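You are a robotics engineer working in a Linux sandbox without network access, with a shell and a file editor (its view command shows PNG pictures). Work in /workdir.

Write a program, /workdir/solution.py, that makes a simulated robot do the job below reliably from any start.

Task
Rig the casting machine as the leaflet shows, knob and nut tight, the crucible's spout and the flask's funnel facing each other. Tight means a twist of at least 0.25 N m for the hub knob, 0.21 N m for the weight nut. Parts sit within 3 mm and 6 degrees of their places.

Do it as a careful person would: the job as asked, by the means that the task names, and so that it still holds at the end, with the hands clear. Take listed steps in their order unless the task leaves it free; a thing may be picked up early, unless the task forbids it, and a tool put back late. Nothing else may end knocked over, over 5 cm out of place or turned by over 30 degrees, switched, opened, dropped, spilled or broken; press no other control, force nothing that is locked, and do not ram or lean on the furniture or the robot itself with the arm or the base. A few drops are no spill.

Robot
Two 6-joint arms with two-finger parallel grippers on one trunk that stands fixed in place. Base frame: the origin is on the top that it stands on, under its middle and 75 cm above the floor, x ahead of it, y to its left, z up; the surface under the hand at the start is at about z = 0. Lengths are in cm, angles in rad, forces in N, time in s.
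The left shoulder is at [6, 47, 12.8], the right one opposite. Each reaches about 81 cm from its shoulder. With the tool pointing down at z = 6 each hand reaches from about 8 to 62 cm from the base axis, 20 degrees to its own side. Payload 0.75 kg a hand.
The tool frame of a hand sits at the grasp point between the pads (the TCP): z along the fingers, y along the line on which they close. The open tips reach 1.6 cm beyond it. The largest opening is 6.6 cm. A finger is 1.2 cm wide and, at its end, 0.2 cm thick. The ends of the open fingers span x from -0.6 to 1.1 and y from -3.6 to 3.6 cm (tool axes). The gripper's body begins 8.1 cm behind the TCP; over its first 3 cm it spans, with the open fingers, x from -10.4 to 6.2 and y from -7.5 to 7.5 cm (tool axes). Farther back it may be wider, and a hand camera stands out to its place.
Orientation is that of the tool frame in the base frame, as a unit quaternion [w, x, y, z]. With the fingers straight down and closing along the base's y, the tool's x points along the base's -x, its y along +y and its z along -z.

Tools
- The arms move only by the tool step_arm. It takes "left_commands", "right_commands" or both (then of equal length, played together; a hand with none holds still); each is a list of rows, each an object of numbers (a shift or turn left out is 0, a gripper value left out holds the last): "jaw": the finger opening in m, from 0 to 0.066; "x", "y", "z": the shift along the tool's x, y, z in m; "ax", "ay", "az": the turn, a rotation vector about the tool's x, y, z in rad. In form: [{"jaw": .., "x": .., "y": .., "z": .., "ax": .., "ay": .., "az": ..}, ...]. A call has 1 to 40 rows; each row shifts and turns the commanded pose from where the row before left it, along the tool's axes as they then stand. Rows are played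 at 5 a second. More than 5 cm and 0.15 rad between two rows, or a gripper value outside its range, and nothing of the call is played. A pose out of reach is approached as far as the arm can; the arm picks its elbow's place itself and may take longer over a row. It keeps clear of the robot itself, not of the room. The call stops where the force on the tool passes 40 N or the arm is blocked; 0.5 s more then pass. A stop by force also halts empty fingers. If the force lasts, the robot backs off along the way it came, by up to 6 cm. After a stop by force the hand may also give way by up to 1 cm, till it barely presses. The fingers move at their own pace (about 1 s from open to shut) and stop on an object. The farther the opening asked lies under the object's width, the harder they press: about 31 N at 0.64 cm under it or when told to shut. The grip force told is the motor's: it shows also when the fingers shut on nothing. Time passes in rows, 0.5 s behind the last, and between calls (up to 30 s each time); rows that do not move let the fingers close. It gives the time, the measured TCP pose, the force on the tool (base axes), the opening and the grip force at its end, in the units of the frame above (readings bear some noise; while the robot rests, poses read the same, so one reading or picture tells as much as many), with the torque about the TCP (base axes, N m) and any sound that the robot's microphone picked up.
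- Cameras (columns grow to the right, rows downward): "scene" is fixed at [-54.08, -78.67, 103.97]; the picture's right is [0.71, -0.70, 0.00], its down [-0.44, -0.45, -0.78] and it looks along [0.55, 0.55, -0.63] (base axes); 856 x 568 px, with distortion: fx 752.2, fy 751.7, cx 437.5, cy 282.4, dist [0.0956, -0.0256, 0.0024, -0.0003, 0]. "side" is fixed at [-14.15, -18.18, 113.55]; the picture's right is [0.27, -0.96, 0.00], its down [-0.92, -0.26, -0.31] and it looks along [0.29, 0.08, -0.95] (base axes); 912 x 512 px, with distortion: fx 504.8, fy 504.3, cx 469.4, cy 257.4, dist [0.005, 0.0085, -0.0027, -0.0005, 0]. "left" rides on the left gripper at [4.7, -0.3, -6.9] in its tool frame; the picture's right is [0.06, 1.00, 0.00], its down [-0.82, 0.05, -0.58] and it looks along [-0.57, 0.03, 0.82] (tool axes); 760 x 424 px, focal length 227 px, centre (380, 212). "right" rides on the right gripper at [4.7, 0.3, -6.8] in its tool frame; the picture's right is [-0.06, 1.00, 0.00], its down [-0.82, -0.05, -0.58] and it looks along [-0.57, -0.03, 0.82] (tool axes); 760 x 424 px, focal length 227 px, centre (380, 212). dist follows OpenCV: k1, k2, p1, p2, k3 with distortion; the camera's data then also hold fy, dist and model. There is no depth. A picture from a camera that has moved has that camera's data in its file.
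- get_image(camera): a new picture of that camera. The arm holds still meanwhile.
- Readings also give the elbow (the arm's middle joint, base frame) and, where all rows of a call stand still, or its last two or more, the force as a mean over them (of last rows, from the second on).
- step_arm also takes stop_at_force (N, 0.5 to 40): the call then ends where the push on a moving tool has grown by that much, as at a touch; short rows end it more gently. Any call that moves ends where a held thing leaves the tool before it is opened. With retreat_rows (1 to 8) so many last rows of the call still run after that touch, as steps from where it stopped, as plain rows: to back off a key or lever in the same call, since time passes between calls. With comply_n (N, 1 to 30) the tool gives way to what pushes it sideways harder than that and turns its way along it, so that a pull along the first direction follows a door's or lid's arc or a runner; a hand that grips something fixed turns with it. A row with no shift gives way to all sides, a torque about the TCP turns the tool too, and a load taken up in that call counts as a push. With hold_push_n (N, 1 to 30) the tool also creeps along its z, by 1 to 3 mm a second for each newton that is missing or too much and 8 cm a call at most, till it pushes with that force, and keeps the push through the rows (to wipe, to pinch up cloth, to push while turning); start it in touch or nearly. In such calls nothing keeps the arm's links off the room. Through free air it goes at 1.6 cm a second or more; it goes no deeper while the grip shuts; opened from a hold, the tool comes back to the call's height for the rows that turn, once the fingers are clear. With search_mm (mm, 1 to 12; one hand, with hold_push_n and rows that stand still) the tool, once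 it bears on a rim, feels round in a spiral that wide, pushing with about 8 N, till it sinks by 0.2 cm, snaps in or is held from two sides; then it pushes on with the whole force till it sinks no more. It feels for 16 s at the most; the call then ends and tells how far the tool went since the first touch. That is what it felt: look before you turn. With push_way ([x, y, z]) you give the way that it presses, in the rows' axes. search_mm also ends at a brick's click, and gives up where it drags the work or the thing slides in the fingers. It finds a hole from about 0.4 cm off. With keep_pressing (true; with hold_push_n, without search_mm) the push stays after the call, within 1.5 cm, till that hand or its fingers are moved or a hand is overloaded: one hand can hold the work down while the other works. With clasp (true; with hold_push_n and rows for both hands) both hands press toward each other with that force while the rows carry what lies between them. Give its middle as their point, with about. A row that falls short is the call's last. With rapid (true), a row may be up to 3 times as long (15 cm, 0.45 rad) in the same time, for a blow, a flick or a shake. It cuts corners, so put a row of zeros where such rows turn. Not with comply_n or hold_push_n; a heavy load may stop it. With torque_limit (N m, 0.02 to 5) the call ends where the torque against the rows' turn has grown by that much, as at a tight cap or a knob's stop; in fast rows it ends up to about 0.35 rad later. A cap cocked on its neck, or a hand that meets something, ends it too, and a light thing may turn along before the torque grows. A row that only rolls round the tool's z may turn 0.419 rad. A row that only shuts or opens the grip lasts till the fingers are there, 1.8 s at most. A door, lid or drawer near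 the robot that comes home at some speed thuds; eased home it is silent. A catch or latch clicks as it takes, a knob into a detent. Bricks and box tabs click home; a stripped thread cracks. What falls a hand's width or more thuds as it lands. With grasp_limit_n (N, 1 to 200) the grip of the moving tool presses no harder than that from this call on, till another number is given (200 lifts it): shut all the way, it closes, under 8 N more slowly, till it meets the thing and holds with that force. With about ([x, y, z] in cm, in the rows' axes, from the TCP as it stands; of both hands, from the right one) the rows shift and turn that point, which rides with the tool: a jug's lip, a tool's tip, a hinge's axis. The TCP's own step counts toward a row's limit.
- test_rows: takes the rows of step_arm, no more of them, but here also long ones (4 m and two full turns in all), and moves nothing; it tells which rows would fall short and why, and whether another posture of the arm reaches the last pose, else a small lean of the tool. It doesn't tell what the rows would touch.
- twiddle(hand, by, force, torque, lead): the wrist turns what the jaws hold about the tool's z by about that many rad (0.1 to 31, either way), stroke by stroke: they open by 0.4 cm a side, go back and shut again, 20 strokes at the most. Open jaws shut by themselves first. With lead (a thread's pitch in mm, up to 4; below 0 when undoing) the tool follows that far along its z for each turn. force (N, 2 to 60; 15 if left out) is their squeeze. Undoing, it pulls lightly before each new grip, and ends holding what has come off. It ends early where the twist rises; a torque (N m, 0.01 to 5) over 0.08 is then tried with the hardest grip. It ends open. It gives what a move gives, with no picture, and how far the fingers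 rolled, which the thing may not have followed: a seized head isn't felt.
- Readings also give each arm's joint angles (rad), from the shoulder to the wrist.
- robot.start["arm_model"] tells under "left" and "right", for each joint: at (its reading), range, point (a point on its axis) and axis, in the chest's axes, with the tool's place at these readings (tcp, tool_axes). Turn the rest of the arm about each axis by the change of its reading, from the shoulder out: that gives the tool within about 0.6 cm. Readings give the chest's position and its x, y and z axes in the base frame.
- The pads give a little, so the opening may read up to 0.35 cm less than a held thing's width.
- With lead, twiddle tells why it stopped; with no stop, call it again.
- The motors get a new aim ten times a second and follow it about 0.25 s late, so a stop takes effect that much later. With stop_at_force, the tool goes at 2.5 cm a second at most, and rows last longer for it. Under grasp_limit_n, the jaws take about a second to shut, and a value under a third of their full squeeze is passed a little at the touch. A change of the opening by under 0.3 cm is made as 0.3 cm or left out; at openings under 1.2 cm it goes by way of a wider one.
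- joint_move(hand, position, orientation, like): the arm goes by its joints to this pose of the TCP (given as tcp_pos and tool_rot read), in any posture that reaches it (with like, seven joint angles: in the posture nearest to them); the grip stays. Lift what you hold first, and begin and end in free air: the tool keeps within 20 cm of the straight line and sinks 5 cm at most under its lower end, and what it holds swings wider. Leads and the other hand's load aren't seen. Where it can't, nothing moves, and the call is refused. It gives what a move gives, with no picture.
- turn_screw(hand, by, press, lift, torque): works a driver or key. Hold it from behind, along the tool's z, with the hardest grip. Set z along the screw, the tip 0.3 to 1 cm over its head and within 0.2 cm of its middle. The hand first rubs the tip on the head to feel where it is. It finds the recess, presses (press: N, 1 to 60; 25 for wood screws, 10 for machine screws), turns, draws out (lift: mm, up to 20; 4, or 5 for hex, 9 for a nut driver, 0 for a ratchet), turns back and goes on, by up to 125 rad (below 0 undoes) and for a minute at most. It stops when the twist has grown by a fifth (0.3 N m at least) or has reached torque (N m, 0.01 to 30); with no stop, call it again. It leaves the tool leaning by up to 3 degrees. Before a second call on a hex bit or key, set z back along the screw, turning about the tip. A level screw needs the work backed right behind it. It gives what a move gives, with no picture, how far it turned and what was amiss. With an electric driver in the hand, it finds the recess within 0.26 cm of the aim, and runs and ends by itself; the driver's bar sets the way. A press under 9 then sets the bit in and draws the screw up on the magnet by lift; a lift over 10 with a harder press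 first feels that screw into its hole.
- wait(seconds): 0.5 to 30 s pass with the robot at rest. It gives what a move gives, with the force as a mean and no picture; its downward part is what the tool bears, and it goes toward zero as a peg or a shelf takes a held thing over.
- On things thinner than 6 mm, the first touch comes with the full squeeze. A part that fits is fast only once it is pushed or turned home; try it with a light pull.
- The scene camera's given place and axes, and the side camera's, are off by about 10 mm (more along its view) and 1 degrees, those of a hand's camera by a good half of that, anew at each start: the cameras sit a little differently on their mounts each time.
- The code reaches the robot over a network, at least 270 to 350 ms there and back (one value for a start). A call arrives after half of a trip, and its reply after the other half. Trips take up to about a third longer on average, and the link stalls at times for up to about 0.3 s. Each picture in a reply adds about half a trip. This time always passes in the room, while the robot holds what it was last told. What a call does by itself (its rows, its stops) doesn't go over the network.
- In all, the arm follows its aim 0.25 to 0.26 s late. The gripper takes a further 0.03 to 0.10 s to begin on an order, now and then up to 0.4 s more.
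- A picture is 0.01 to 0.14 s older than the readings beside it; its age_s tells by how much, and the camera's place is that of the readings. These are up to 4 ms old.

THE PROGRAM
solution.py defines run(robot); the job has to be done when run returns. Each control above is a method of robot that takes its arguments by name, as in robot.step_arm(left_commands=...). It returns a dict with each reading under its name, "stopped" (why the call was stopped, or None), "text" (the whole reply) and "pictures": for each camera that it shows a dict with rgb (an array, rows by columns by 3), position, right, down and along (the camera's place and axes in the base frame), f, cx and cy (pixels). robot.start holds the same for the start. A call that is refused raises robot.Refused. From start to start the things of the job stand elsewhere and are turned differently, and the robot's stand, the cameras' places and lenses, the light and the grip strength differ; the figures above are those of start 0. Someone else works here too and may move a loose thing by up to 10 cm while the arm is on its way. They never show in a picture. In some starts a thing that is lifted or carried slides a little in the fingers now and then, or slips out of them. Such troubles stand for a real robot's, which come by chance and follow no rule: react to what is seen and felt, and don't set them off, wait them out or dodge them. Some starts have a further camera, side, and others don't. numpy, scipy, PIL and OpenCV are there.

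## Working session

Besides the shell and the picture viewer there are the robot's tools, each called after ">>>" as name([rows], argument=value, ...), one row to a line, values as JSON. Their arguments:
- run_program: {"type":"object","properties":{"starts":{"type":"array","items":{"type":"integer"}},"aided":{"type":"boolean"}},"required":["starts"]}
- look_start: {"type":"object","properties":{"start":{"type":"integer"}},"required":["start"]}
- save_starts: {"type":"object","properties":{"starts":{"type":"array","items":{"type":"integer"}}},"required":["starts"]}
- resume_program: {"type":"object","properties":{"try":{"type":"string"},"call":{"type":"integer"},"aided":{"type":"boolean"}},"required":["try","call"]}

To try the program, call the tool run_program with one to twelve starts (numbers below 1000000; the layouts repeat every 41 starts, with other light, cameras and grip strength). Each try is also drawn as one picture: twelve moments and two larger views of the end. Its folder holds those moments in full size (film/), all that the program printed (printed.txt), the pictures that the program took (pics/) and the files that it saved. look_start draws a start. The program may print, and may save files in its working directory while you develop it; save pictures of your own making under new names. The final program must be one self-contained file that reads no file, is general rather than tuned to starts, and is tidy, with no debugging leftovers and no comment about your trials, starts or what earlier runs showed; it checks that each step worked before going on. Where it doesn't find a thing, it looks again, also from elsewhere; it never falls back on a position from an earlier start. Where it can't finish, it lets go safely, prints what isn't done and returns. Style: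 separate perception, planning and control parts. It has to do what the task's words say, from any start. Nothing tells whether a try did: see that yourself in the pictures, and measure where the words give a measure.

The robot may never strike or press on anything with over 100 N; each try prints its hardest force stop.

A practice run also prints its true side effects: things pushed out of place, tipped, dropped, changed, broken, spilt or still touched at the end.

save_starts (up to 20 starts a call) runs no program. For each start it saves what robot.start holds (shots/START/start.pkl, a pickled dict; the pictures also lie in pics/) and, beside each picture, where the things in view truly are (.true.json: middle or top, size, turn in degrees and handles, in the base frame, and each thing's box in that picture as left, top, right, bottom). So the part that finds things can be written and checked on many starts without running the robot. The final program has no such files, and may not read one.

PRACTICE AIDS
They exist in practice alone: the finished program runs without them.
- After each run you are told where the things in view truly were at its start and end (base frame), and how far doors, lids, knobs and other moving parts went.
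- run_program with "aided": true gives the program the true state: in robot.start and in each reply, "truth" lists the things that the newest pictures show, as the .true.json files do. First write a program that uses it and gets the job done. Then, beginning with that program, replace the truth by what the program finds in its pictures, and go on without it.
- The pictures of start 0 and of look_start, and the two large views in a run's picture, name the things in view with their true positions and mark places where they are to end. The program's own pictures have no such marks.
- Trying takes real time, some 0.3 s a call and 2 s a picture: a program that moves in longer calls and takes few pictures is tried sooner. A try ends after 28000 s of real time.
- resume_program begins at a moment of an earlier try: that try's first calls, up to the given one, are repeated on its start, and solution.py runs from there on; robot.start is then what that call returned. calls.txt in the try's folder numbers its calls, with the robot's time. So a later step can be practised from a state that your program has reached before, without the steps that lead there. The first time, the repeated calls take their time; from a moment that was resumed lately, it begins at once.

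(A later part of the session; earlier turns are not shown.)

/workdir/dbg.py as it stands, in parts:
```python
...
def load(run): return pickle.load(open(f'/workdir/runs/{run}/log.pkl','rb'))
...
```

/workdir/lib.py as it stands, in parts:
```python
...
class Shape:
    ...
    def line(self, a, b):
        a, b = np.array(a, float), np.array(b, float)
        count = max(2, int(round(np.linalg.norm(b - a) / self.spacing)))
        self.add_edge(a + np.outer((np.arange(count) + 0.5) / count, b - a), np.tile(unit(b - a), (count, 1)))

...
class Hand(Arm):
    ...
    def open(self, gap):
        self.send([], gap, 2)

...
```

```bash
cd /workdir && for s in 6 19; do echo == $s; awk '/===== flask :/{f=1} /===== crucible :/{f=0} f' runs/032_start$s/log.txt | grep -v "steer\|route\|held sup\|machine\|loose\|funnel" | tail -22 | cut -c1-230; done; echo == 23; awk '/===== crucible :/{f=1} f' runs/032_start23/log.txt | grep "crucible\|lowered\|entered\|hover\|press" | cut -c1-230 | head -30
```

```text
== 6
[945]   press 0.50 behind 0.51 [ 0.  -0.6  0.1  0.4 -0.3 -0.1] gap 4.91/33 F [-1.4 -0.7  7.5] Tz -0.05 j5 2.48
[946] lowered [ 0.1  5.   1.4 -0.1 -0.2 -0.2] gap 4.91/33 F [-1.4 -0.7  7.5] Tz -0.05 j5 2.48
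[946] shove [ 0.1  5.   1.4 -0.1 -0.2 -0.2] gap 4.91/33 F [-1.4 -0.7  7.5] Tz -0.05 j5 2.48
[948]   press 0.40 behind 0.18 [ 0.  -2.2  0.2  0.3 -0.   0.2] gap 4.91/33 F [3.2 4.4 0.6] Tz -0.01 j5 2.48
[949]   press 0.80 behind 0.50 [-0.2 -3.   0.2  0.9 -0.4  0.5] gap 4.91/33 F [ 5.4  9.3 -0.1] Tz 0.02 j5 2.47
[950]   press 1.20 behind 0.88 [-0.7 -3.2  0.2  1.3 -0.8  0.6] gap 4.91/33 F [ 7.2 13.5 -0.6] Tz 0.05 j5 2.47
[951] shove [-0.8  1.7  1.7  0.5 -1.   0.3] gap 4.91/33 F [ 7.2 13.5 -0.6] Tz 0.05 j5 2.47
[953]   press 0.50 behind 0.52 [-0.2  0.2  0.2  0.9 -0.5  0.5] gap 4.91/33 F [ 6.5 10.1 -0.6] Tz 0.02 j5 2.46
[954]   press 0.90 behind 0.91 [-0.5  0.1  0.3  1.4 -0.8  0.6] gap 4.91/33 F [ 9.  14.4 -0.8] Tz 0.00 j5 2.45
[955] shove [-1.5  2.2  2.4  1.4 -1.8  1. ] gap 4.91/33 F [ 9.  14.4 -0.8] Tz 0.00 j5 2.45
[957]   press 0.40 behind 0.41 [ 0.1  0.1 -0.   0.7 -0.3  0.5] gap 4.91/33 F [ 5.8  8.8 -0.2] Tz -0.03 j5 2.44
[958]   press 0.70 behind 0.72 [-0.2  0.1  0.3  1.2 -0.7  0.6] gap 4.91/33 F [ 7.8 13.5 -1.5] Tz -0.01 j5 2.44
[959]   press 1.00 behind 1.00 [-0.5 -0.   0.6  1.5 -0.9  0.6] gap 4.91/33 F [ 9.2 16.3 -1.7] Tz -0.08 j5 2.44
[966]   mounted flask cov 0.85 [('0.71', 140, array([-0.2,  2.1,  0.1, -2. , -0.1, -2.9])), ('0.50', 147, array([-2.1,  2.1,  2.6,  1.9, -3.1,  0.5])), ('0.72', 144, array([-1.2,  3.8,  1.5, -1. ,  0. , -1.8])), ('0.72', 144, arra
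[966] placed flask [-0.2  2.1  0.1 -2.  -0.1 -2.9] ('truth', [37.7, -7.7, 11.0], -90.0, 17)
[968]   mounted flask cov 1.00 [('0.74', 207, array([-1.4,  1.6,  0.7, -1.3,  0. , -1.5])), ('0.74', 207, array([-1.4,  1.6,  0.7, -1.2, -0.1, -1.5])), ('0.74', 206, array([-1.4,  1.6,  0.6, -1.2, -0.1, -1.5])), ('0.74', 204, arra
[968] placed flask [-1.4  1.6  0.7 -1.3  0.  -1.5] ('truth', [37.7, -7.7, 11.0], -90.0, 17)
[971]   mounted crucible cov 1.00 [('0.85', 265, array([-0.1,  1.4,  0.1, -0.1, -0.2,  0.6])), ('0.85', 266, array([-0.1,  1.5,  0.1, -0.1, -0.2,  0.6])), ('0.85', 265, array([-0.1,  1.4,  0.1, -0.1, -0.2,  0.6])), ('0.84', 264, a
[971]   spout [12, -2, -1, 0, -1, -5, -4, -5, -6, -9, -7, -4, -7, -2, -3, -5, -4, -6, -8, -4, -6, 0, 0, -3]
[971] placed crucible [-0.1  1.4  0.1 -0.1 -0.2  0.6] ('truth', [37.6, -1.3, 10.1], -89.0, 0)
[973]   mounted stop rod cov 0.92 [('0.82', 73, array([ 0.4, -0.6,  0. ,  0.1, -0.1, -0. ])), ('0.82', 73, array([ 0.6, -0.5, -0.1,  0.2, -0.2,  0. ])), ('0.81', 73, array([ 0.5, -0.4,  0.5,  0.2, -0.1,  0. ])), ('0.79', 71, array
[973] placed stop rod [ 0.4 -0.6  0.   0.1 -0.1 -0. ] ('truth', [33.9, 1.3, 5.8], -117.0, 0)
== 19
[720] ===== flask : flask cost 1.8 (1, 1, 12) 0.0 None [ 34.34 -17.58   2.27] tilt 0.03
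[725] at grasp [ 1.3  1.1 -0.4  0.   0.1 -0. ] gap 6.37/0 F [ 0.3 -0.   0.7] Tz 0.01 j5 -2.20
[726] closed gap 4.91/33 F [ 0.4 -0.6  3.5] Tz 0.01 j5 -2.20
[732] hover [ 1.5  0.4 -4.8  0.1 -0.3  0.2] gap 4.91/33 F [-0.7 -1.5 -2. ] Tz 0.04 j5 -0.64
[734] hover [-1.  -1.3 -1.  -0.2 -0.1 -0.1] gap 4.91/32 F [-0.2 -0.9 -1.4] Tz -0.02 j5 -0.65
[760] touched [-0.2  0.5 -3.  -1.3  0.5  0.2] gap 4.91/33 F [0.9 0.2 4.7] Tz 0.02 j5 -0.64
[771] entered [-0.7  2.2 -3.9 -1.9  0.5  0.1] gap 4.91/33 F [-0.5 -1.4  5.2] Tz 0.03 j5 -0.64
[772]   press 0.50 behind 0.44 [-0.3  2.2 -0.6  0.8 -0.2 -0. ] gap 4.91/32 F [1.2 1.3 2.8] Tz 0.01 j5 -0.66
[773]   press 0.90 behind 0.80 [-0.6  2.7 -1.   1.2 -0.2  0.1] gap 4.91/32 F [-1.8 -4.   9.7] Tz -0.04 j5 -0.67
[774] lowered [-0.2  8.6  0.7  0.  -0.2  0.2] gap 4.91/32 F [-1.8 -4.   9.7] Tz -0.04 j5 -0.67
[774] shove [-0.2  8.6  0.7  0.  -0.2  0.2] gap 4.91/32 F [-1.8 -4.   9.7] Tz -0.04 j5 -0.67
[776]   press 0.40 behind 0.44 [ 0.1  0.4  0.3  0.5 -0.2  0. ] gap 4.91/33 F [3.5 4.8 1.9] Tz 0.01 j5 -0.67
[777]   press 0.80 behind 0.49 [-0.5 -3.1  0.4  0.7 -0.4  0.3] gap 4.91/32 F [3.4 5.2 2.4] Tz 0.03 j5 -0.69
[778]   press 1.20 behind 0.46 [-0.6 -7.4  0.3  0.8 -0.3  0.1] gap 4.91/33 F [3.9 5.2 2.4] Tz -0.02 j5 -0.69
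[779] shove [-0.7  1.5  1.1  0.6 -0.5  0.3] gap 4.91/33 F [3.9 5.2 2.4] Tz -0.02 j5 -0.69
[786]   mounted flask cov 1.00 [('0.76', 170, array([-0.4,  1.7, -0.8, -2.4,  0. ,  0.3])), ('0.75', 171, array([-0.4,  1.8, -0.7, -2.4, -0.7,  0.3])), ('0.76', 171, array([-0.4,  1.8, -0.7, -2.4,  0. ,  0.3])), ('0.76', 170, arra
[786] placed flask [-0.4  1.7 -0.8 -2.4  0.   0.3] ('truth', [37.4, 2.3, 11.0], -90.0, 1)
== 23
[758] ===== crucible : crucible cost 0.0 (1, 0, 13) 0.0 None [ 37.6  -45.58  -0.1 ] tilt 0.00
[761]   loose crucible sup 0.88 cov 1.00 n 318 [ 0.5 -0.   0.3  0.8  0.3  0. ]
[763]   loose crucible sup 0.84 cov 1.00 n 404 [ 0.1 -0.2 -0.4  0.1 -0.1 -0.1]
[771] hover [ 1.4  0.9  1.   0.8 -0.8  0.6] gap 4.76/13 F [-0.2 -0.6 -0. ] Tz 0.05 j5 -1.02
[802] entered [-1.5 -1.6 -4.5 -1.6  1.3 -0.6] gap 4.76/13 F [-1.9 -2.  -1.1] Tz 0.00 j5 -1.02
[803]   press 0.40 behind 0.07 [-0.   1.2 -3.3  0.2 -0.   0.6] gap 4.72/12 F [-0.4  0.1  3.7] Tz -0.02 j5 -1.04
[804]   press 0.80 behind 0.18 [-1.3  1.6 -6.2  0.2  0.1  0.7] gap 4.62/12 F [-1.4 -0.5  3.8] Tz 0.03 j5 -1.04
[805] lowered [ 1.8  0.3  1.3 -2.4 -4.6 -0.3] gap 4.62/12 F [-1.4 -0.5  3.8] Tz 0.03 j5 -1.04
[809]   mounted crucible cov 1.00 [('0.75', 388, array([ 1.5,  1.5,  0.8,  1.8, -4.7, -0.5])), ('0.77', 388, array([ 2. ,  0.4,  1.5,  0.5, -5.4, -0.6])), ('0.75', 388, array([ 1.5,  1.4,  0.8,  1.7, -4.7, -0.5])), ('0.75', 388, a
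[809] placed crucible [ 1.5  1.5  0.8  1.7 -4.7 -1. ] ('truth', [37.5, -11.3, 10.3], -90.0, 6)
[822] hover [ 1.   0.6 -5.4  0.2  0.1  0. ] gap 1.26/22 F [-0.6  1.  -0. ] Tz -0.01 j5 0.02
[824] hover [ 0.1 -0.2 -0.2 -0.1  0.  -0. ] gap 1.26/22 F [-0.3  0.9  0.1] Tz -0.03 j5 0.02
[854] entered [ 0.9 -1.1 -5.2  0.3 -0.4 -0.2] gap 1.26/22 F [-0.7  1.5 -0.1] Tz 0.01 j5 0.02
[855]   press 0.40 behind -0.40 [ 0.7 -0.3 -8.  -0.1  0.2 -0.4] gap 1.26/22 F [ 0.8 -2.6  0.4] Tz 0.03 j5 0.01
[856]   press 0.80 behind -0.37 [  1.    0.2 -11.7  -0.1   0.1  -0.4] gap 1.26/22 F [ 0.7 -1.7  0.2] Tz 0.03 j5 0.01
[857]   press 1.20 behind -0.28 [  0.9   0.3 -14.8  -0.2   0.1  -0.4] gap 1.26/22 F [ 0.7 -1.8  0.4] Tz 0.00 j5 0.01
[858]   press 1.60 behind -0.21 [  0.7   0.4 -18.1  -0.3   0.1  -0.4] gap 1.26/22 F [ 0.7 -1.6  0.5] Tz 0.03 j5 0.01
[859]   press 2.00 behind -0.05 [  0.8   0.7 -20.5  -0.3   0.1  -0.4] gap 1.26/21 F [-0.1 -0.7  0.2] Tz 0.02 j5 0.01
[860]   press 2.40 behind 0.07 [  1.3   0.2 -23.3  -0.3   0.   -0.4] gap 1.26/22 F [-0.1 -0.2  3.2] Tz -0.02 j5 0.01
[861]   press 2.70 behind 0.35 [  1.7  -0.4 -23.5  -0.5  -0.1  -0.4] gap 1.26/22 F [-0.5  0.2  4.5] Tz 0.05 j5 0.01
[862] lowered [ 1.4 -1.  -0.7 -0.2  0.3 -0.3] gap 1.26/22 F [-0.5  0.2  4.5] Tz 0.05 j5 0.01
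[871]   mounted crucible cov 1.00 [('0.81', 380, array([ 1.8,  0.8,  1.9,  0.7, -6. , -0.4])), ('0.81', 380, array([ 1.8,  0.9,  1.9,  0.7, -6.1, -0.4])), ('0.81', 381, array([ 1.8,  0.8,  2. ,  0.7, -5.9, -0.4])), ('0.81', 381, a
[871] placed crucible [ 1.8  0.8  1.9  0.7 -6.  -0.4] ('truth', [37.5, -11.3, 10.3], -90.0, 6)
[873]   mounted crucible cov 1.00 [('0.77', 357, array([ 1.7,  0.7,  1.7, -0.3, -5. , -0.3])), ('0.79', 357, array([ 2.2,  1.4,  2.2,  0.7, -5.7, -0.6])), ('0.77', 357, array([ 1.6,  0.6,  1.7, -0.3, -4.9, -0.2])), ('0.77', 358, a
[873] placed crucible [ 1.7  0.7  1.7 -0.3 -5.  -0.3] ('truth', [37.5, -11.3, 10.3], -90.0, 6)
```

```bash
cd /workdir; ls runs/032_start23 | head; ls runs/032_start23/film | head -20; sed -n 8,20p src/c_models.py; ls start0 start0/pics
```

```text
calls.txt
film
film.png
log.txt
pics
printed.txt
record.pkl
solution.py
00_0s.png
01_52s.png
02_134s.png
03_203s.png
04_320s.png
05_452s.png
06_710s.png
07_985s.png
08_1217s.png
09_1428s.png
10_1759s.png
11_1984s.png
# ======================================================================================

HUB_TOP, SPINDLE_TOP = 6.2, 9.6
SOCKET, SOCKET_TOP = np.array([5.19, -3.65]), 3.55
BAR_THICKNESS, BAR_BALANCE, DRIVE_PIN = 1.2, 3.0, -2.5
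STUD, STUD_TOP = -11.5, 6.8
CARRIAGE_AT, CRADLE_AT, PLATE_AT, PIN_SPREAD = 7.2, 14.2, 17.3, 1.4
CARD_SLOPE, CARD_HEIGHT = 3.0, 27.0
FLASK_END, PAD = 2.745, 0.35
THREAD = 0.15 / (2 * np.pi)
ALONG_X = turn(Y * np.pi / 2)


start0:
pics

start0/pics:
000_left.json
000_left.png
000_right.json
000_right.png
000_scene.json
000_scene.png
000_side.json
000_side.png
```

View /workdir/start0/pics/000_scene.png

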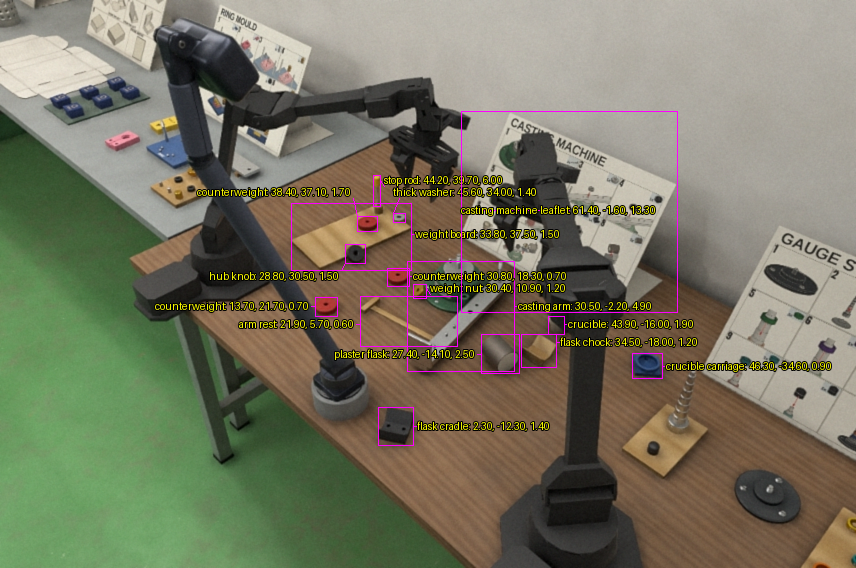

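```bash
cd /workdir && ls *.png /tmp/*.png 2>/dev/null | head -40; python3 - <<'E'
import json,glob
f=sorted(glob.glob('/workdir/shots/0/**/*scene*.true.json',recursive=True))[0]
d=json.load(open(f)); print(json.dumps(d)[:1500])
E
```

```text
/tmp/h0.png
/tmp/h10.png
/tmp/h11.png
/tmp/h15.png
/tmp/h16.png
/tmp/h2.png
/tmp/h22.png
/tmp/h29.png
/tmp/h3.png
/tmp/h5.png
/tmp/h6.png
/tmp/m.png
/tmp/m1.png
/tmp/m2.png
/tmp/m3.png
/tmp/m6.png
{"time_s": 0.0, "things": [{"name": "casting arm", "centre": [30.5, -2.2, 4.9], "size": [32.0, 5.4, 7.4], "yaw": -170.0, "tilt": 0, "foot_top_z": [1.1, 8.6], "box": [407, 261, 514, 371]}, {"name": "thick washer", "centre": [45.6, 34.0, 1.4], "size": [3.0, 3.0, 0.8], "yaw": 72.0, "tilt": 0, "foot_top_z": [1.0, 1.8], "box": [393, 213, 405, 222]}, {"name": "counterweight", "centre": [30.8, 18.3, 0.7], "size": [4.6, 4.6, 1.4], "yaw": -105.0, "tilt": 0, "foot_top_z": [0.0, 1.4], "box": [387, 268, 409, 286]}, {"name": "counterweight", "centre": [13.7, 21.7, 0.7], "size": [4.6, 4.6, 1.4], "yaw": -9.0, "tilt": 0, "foot_top_z": [0.0, 1.4], "box": [315, 297, 337, 316]}, {"name": "counterweight", "centre": [38.4, 37.1, 1.7], "size": [4.6, 4.6, 1.4], "yaw": 7.0, "tilt": 0, "foot_top_z": [1.0, 2.4], "box": [357, 216, 377, 231]}, {"name": "stop rod", "centre": [44.2, 39.7, 6.0], "size": [1.4, 1.4, 10.0], "yaw": -97.0, "tilt": 0, "foot_top_z": [1.0, 11.0], "box": [373, 175, 380, 206]}, {"name": "flask cradle", "centre": [2.3, -12.3, 1.4], "size": [4.8, 5.2, 2.7], "yaw": -60.0, "tilt": 0, "foot_top_z": [0.0, 2.7], "box": [378, 407, 413, 445]}, {"name": "plaster flask", "centre": [27.4, -14.1, 2.5], "size": [5.5, 5.0, 5.0], "yaw": -104.0, "tilt": 0, "foot_top_z": [0.0, 5.0], "box": [481, 334, 519, 373]}, {"name": "crucible carriage", "centre": [46.3, -34.6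, 0.9], "size": [4.8, 4.8, 1.8], "yaw": 40.0, "tilt": 0, "foot_top_z": [0.0, 1.8], "box": [632, 353, 662, 378]}, {"name": "crucible", "cent
```

```bash
cd /workdir && ls runs | head -30; ls runs/001*/pics runs/002*/pics runs/003*/pics 2>/dev/null | head -60; ls runs/00[1-7]*/*.png 2>/dev/null | grep -v film | head -30
```

```text
003_start1
004_start1
005_start1
005_start28
006_start1
007_start1
007_start28
008_start1
009_start1
009_start27
009_start28
009_start39
010_start0
010_start10
010_start11
010_start15
010_start16
010_start2
010_start22
010_start29
010_start3
010_start5
010_start6
010_start7
011_start2
012_start2
013_start10
014_start10
015_start10
016_start10
runs/003_start1/pics:
000_left.json
000_left.png
000_right.json
000_right.png
000_scene.json
000_scene.png
000_side.json
000_side.png
004_right.json
004_right.png
006_right.json
006_right.png
008_right.json
008_right.png
011_right.json
011_right.png
013_right.json
013_right.png
015_right.json
015_right.png
018_right.json
018_right.png
020_right.json
020_right.png
022_right.json
022_right.png
025_right.json
025_right.png
027_right.json
027_right.png
029_right.json
029_right.png
```

```bash
cd /workdir && ls runs | head -3; ls runs/00[12]* | head -30; python3 - <<'E'
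import glob,cv2,numpy as np
fs=sorted(glob.glob('/workdir/runs/00[1-2]*/pics/*.png'))
print(len(fs),fs[:40])
E
```

```text
003_start1
004_start1
005_start1
0 []ls: cannot access 'runs/00[12]*': No such file or directory
```

```bash
cd /workdir && python3 - <<'E'
import glob,cv2,numpy as np
fs=sorted(glob.glob('/workdir/runs/003_start1/pics/0[0-9][1-9]*.png')+glob.glob('/workdir/runs/003_start1/pics/0[1-9]0*.png')+glob.glob('/workdir/runs/004_start1/pics/0[0-9][1-9]*.png'))
ims=[]
for f in fs[:24]:
    im=cv2.resize(cv2.imread(f),(304,170)); cv2.putText(im,f[14:17]+f[-14:-4],(2,14),0,0.5,(0,255,255),1); ims.append(im)
while len(ims)%4: ims.append(ims[0]*0)
cv2.imwrite('/tmp/m.png',np.vstack([np.hstack(ims[i:i+4]) for i in range(0,len(ims),4)]))
E
```

```text
(no output)
```

View /tmp/m.png

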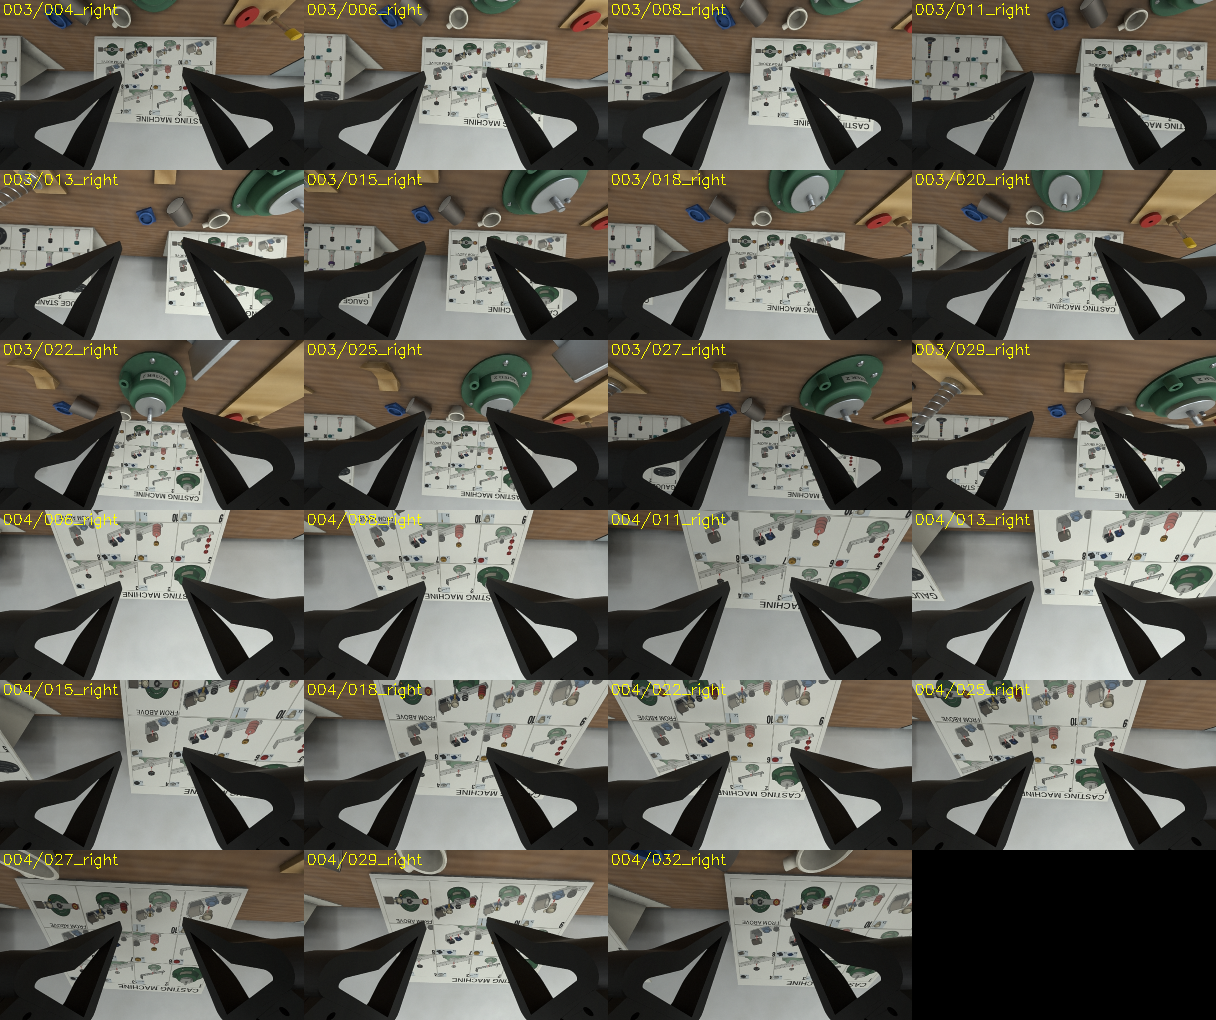

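```bash
cd /workdir && python3 - <<'E'
import cv2,numpy as np
out=[]
for f,box in (('027',(50,70,230,170)),('029',(80,50,260,150)),('032',(290,60,470,160))):
    im=cv2.imread(f'/workdir/runs/004_start1/pics/{f}_right.png'); x0,y0,x1,y1=box
    out.append(cv2.resize(im[y0:y1,x0:x1][::-1,::-1],None,fx=4,fy=4,interpolation=cv2.INTER_CUBIC))
out.append(out[0]*0)
cv2.imwrite('/tmp/m.png',np.vstack([np.hstack(out[:2]),np.hstack(out[2:])]))
E
```

```text
(no output)
```

View /tmp/m.png

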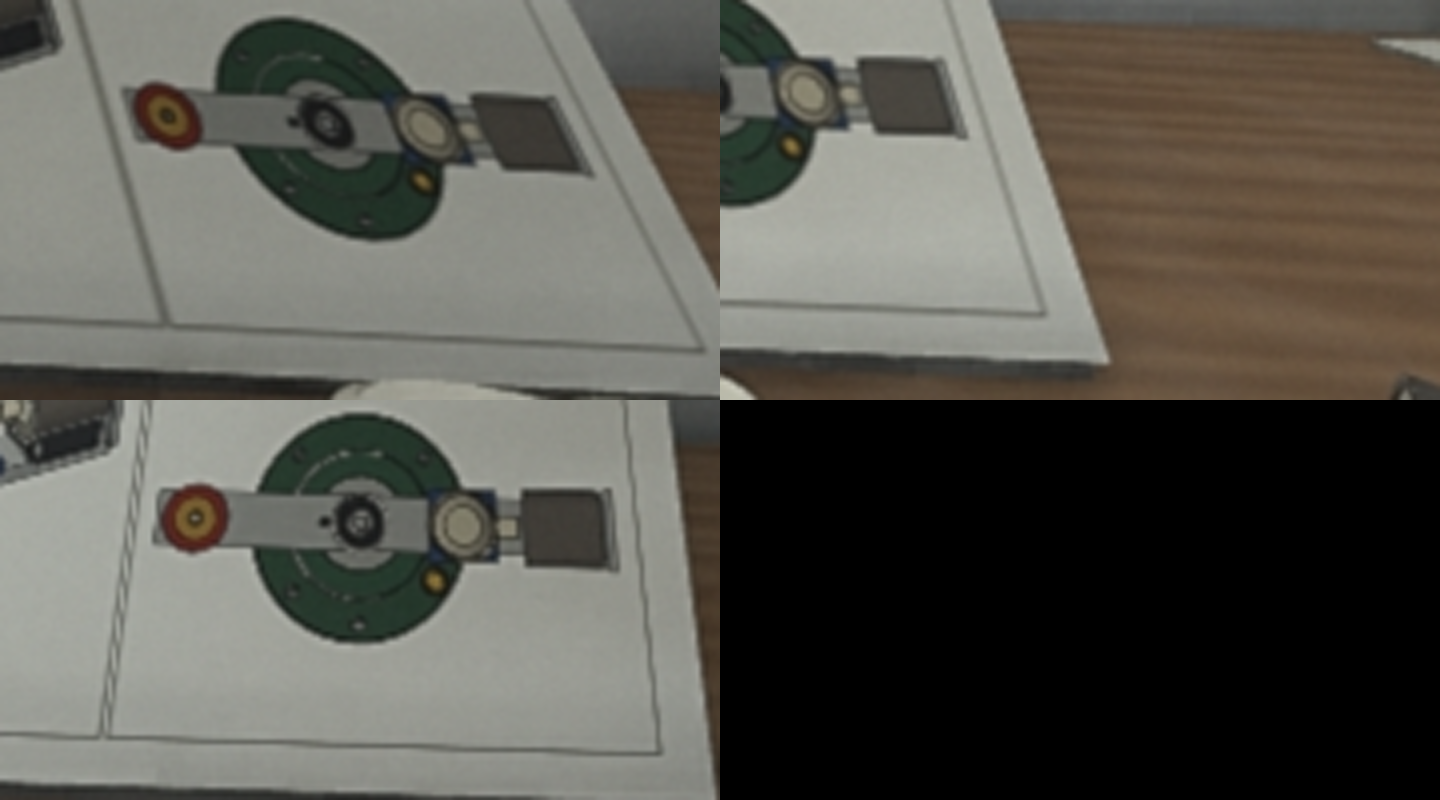

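```bash
cd /workdir && cat > /tmp/lf.py <<'E'
import cv2,numpy as np,json
from scipy.ndimage import map_coordinates
# panel corners by hand are not needed: rectify with the camera's pose onto the leaflet plane, found from two views
def load(r,f):
    im=cv2.imread(f'/workdir/runs/{r}/pics/{f}_right.png').astype(np.float32)/255
    return im**2.2
ref=load('004_start1','032')
# points in the 4x crop (flipped) of 032: stud, spindle, crucible, plate top/bottom outer corners, bar corners
def uncrop(p,box): x0,y0,x1,y1=box; return np.array([x1-1-(p[0]/4-.375),y1-1-(p[1]/4-.375)])
box=(290,60,470,160)
pts=[((196,118),(-11.5,0)),((361,123),(0,0)),((463,126),(7.2,0)),((611,89),(17.8,2.7)),((618,171),(17.8,-2.7)),((157,89),(-14.2,1.8)),((153,145),(-14.2,-1.8)),((435,181),(5.19,-3.65)),((359,225),(0,-6.5))]
H,_=cv2.findHomography(np.array([m for _,m in pts],float),np.array([uncrop(p,box) for p,_ in pts]))
S=40; A=np.array([[1/S,0,-16],[0,-1/S,9],[0,0,1]])
def rect(im,H): return cv2.warpPerspective(im,H@A,(36*S,18*S),flags=cv2.INTER_CUBIC|cv2.WARP_INVERSE_MAP)
R=rect(ref,H); outs=[R]
sift=cv2.SIFT_create()
def feats(im): 
    g=cv2.resize((im.mean(2)**(1/2.2)*255).astype(np.uint8),None,fx=3,fy=3,interpolation=cv2.INTER_CUBIC); return sift.detectAndCompute(g,None)
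k0,d0=feats(ref)
for f in ('027','029','015','018'):
    im=load('004_start1',f); k,d=feats(im)
    m=[a for a,b in cv2.BFMatcher().knnMatch(d0,d,k=2) if a.distance<.8*b.distance]
    G,inl=cv2.findHomography(np.array([(np.array(k0[a.queryIdx].pt)-1)/3 for a in m]),np.array([(np.array(k[a.trainIdx].pt)-1)/3 for a in m]),cv2.RANSAC,1.0)
    r=rect(im,G@H)
    try:
        _,W=cv2.findTransformECC(R.mean(2),r.mean(2),np.eye(3,dtype=np.float32),cv2.MOTION_HOMOGRAPHY,(3,100,1e-6),None,5)
        r=cv2.warpPerspective(r,W,(36*S,18*S),flags=cv2.INTER_CUBIC|cv2.WARP_INVERSE_MAP); print(f,inl.sum(),_)
        if _>.95: outs.append(r*R.mean()/r.mean())
    except Exception as e: print(f,'no')
M=np.mean(outs,0)
img=(np.clip(M/np.percentile(M,99),0,1)**(1/2.2)*255).astype(np.uint8)
for x in (-14.2,-11.5,-2.5,0,4.8,7.2,9.6,11.455,11.8,16.945,17.3,17.8):
    c=int((x+16)*S); cv2.line(img,(c,200),(c,235),(0,0,255),1); cv2.putText(img,str(x),(c-15,195-14*(int(x*10)%3)),0,.4,(0,0,160),1)
cv2.imwrite('/tmp/m.png',img[120:600])
for y in (1.25,2.1):
    prof=(M[int((9-y)*S)-6:int((9-y)*S)+6].mean((0,2))+M[int((9+y)*S)-6:int((9+y)*S)+6].mean((0,2)))/2
    print(y,' '.join('%.1f:%d'%(x,1000*prof[int(round((x+16)*S))]) for x in np.r_[np.arange(4.0,5.4,.2),np.arange(9,12.3,.2),np.arange(16.2,18.8,.2)]))
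E
python3 /tmp/lf.py
```

```text
027 90 0.9770214321473935
029 278 0.9756414047490316
015 264 0.4322701334407854
018 299 0.7122267772850187
1.25 4.0:155 4.2:158 4.4:145 4.6:92 4.8:35 5.0:18 5.2:20 5.4:39 9.0:25 9.2:19 9.4:30 9.6:67 9.8:121 10.0:150 10.2:149 10.4:145 10.6:145 10.8:148 11.0:141 11.2:100 11.4:51 11.6:38 11.8:41 12.0:45 12.2:45 16.2:46 16.4:45 16.6:40 16.8:32 17.0:38 17.2:71 17.4:111 17.6:128 17.8:154 18.0:245 18.2:328 18.4:340 18.6:337 18.8:325
2.1 4.0:17 4.2:12 4.4:9 4.6:12 4.8:17 5.0:24 5.2:27 5.4:25 9.0:22 9.2:23 9.4:54 9.6:149 9.8:262 10.0:316 10.2:323 10.4:321 10.6:328 10.8:339 11.0:330 11.2:230 11.4:89 11.6:31 11.8:22 12.0:28 12.2:30 16.2:28 16.4:27 16.6:25 16.8:28 17.0:46 17.2:82 17.4:118 17.6:127 17.8:154 18.0:250 18.2:330 18.4:342 18.6:339 18.8:331
```

View /tmp/m.png

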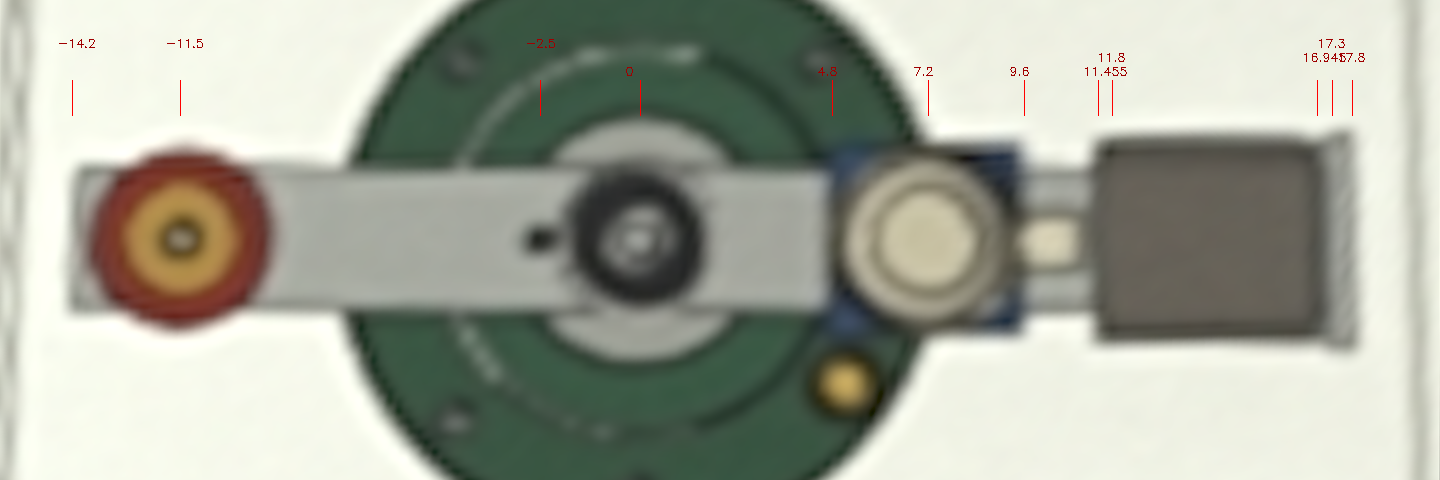

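```bash
cd /workdir
python3 - <<'E'
import re,glob,numpy as np,collections
S=collections.defaultdict(list)
for f in sorted(glob.glob('/workdir/runs/03[012]_start*/log.txt')):
    for l in open(f):
        m=re.match(r'\[\d+\] placed ([a-z ]+) \[([^\]]*)\]',l)
        if m: S[m[1]].append(np.array(m[2].split(),float))
for k,v in S.items():
    v=np.array(v); d=np.linalg.norm(v[:,:3],axis=1); a=np.linalg.norm(v[:,3:],axis=1); t=np.linalg.norm(v[:,3:5],axis=1)
    print('%-14s n %d mean'%(k,len(v)),np.round(np.median(v,0),1),'dist pct',np.round(np.percentile(d,[50,80,90,97]),1),'ang',np.round(np.percentile(a,[50,80,90,97]),1),'tilt',np.round(np.percentile(t,[50,80,90,97]),1))
E
```

```text
casting arm    n 25 mean [ 0.  -0.1  1.   1.7 -0.1  0.2] dist pct [1.1 2.1 2.2 2.3] ang [1.8 3.8 4.  4.1] tilt [1.8 3.8 4.  4.1]
washer         n 26 mean [ 0.  -0.4  0.2  1.   0.1  0. ] dist pct [1.2 1.7 2.2 2.6] ang [1.8 2.5 2.9 4. ] tilt [1.8 2.5 2.9 4. ]
hub knob       n 21 mean [-0.4 -0.1  0.4  0.2 -0.3  0. ] dist pct [0.7 0.8 0.9 0.9] ang [0.5 0.7 0.9 1.1] tilt [0.5 0.7 0.9 1.1]
weight         n 67 mean [ 0.2 -0.1  0.9 -1.6 -0.4  0. ] dist pct [1.1 1.9 2.1 2.3] ang [2.7 3.8 4.1 4.6] tilt [2.7 3.8 4.1 4.6]
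weight nut     n 27 mean [-0.3 -0.1  1.7 -1.  -1.9  0. ] dist pct [2.  3.8 4.8 6.2] ang [3.2 3.9 6.  7. ] tilt [3.2 3.9 6.  7. ]
carriage       n 26 mean [ 0.3  0.2 -0.2 -1.3 -0.6  0.2] dist pct [0.6 0.8 1.  1.3] ang [1.4 1.7 1.8 1.9] tilt [1.4 1.7 1.8 1.9]
cradle         n 21 mean [-0.3  0.2 -0.2 -0.3  0.2 -0.2] dist pct [0.6 0.8 0.8 0.9] ang [0.6 0.9 1.  1.3] tilt [0.4 0.6 0.7 1.2]
flask          n 46 mean [ 0.   1.1  0.8 -1.2  0.   0. ] dist pct [1.9 2.7 3.8 4.3] ang [2.  2.7 3.  3.3] tilt [1.6 2.6 2.7 3. ]
crucible       n 38 mean [ 0.   0.6  0.1  0.  -0.2  0.3] dist pct [0.8 1.4 1.6 2.5] ang [0.9 2.  2.6 5.1] tilt [0.6 1.  1.2 5. ]
stop rod       n 37 mean [ 0.9 -0.2 -0.6  0.1 -0.1  0. ] dist pct [1.2 1.5 1.7 1.8] ang [0.3 0.4 0.6 0.8] tilt [0.3 0.4 0.6 0.8]
```

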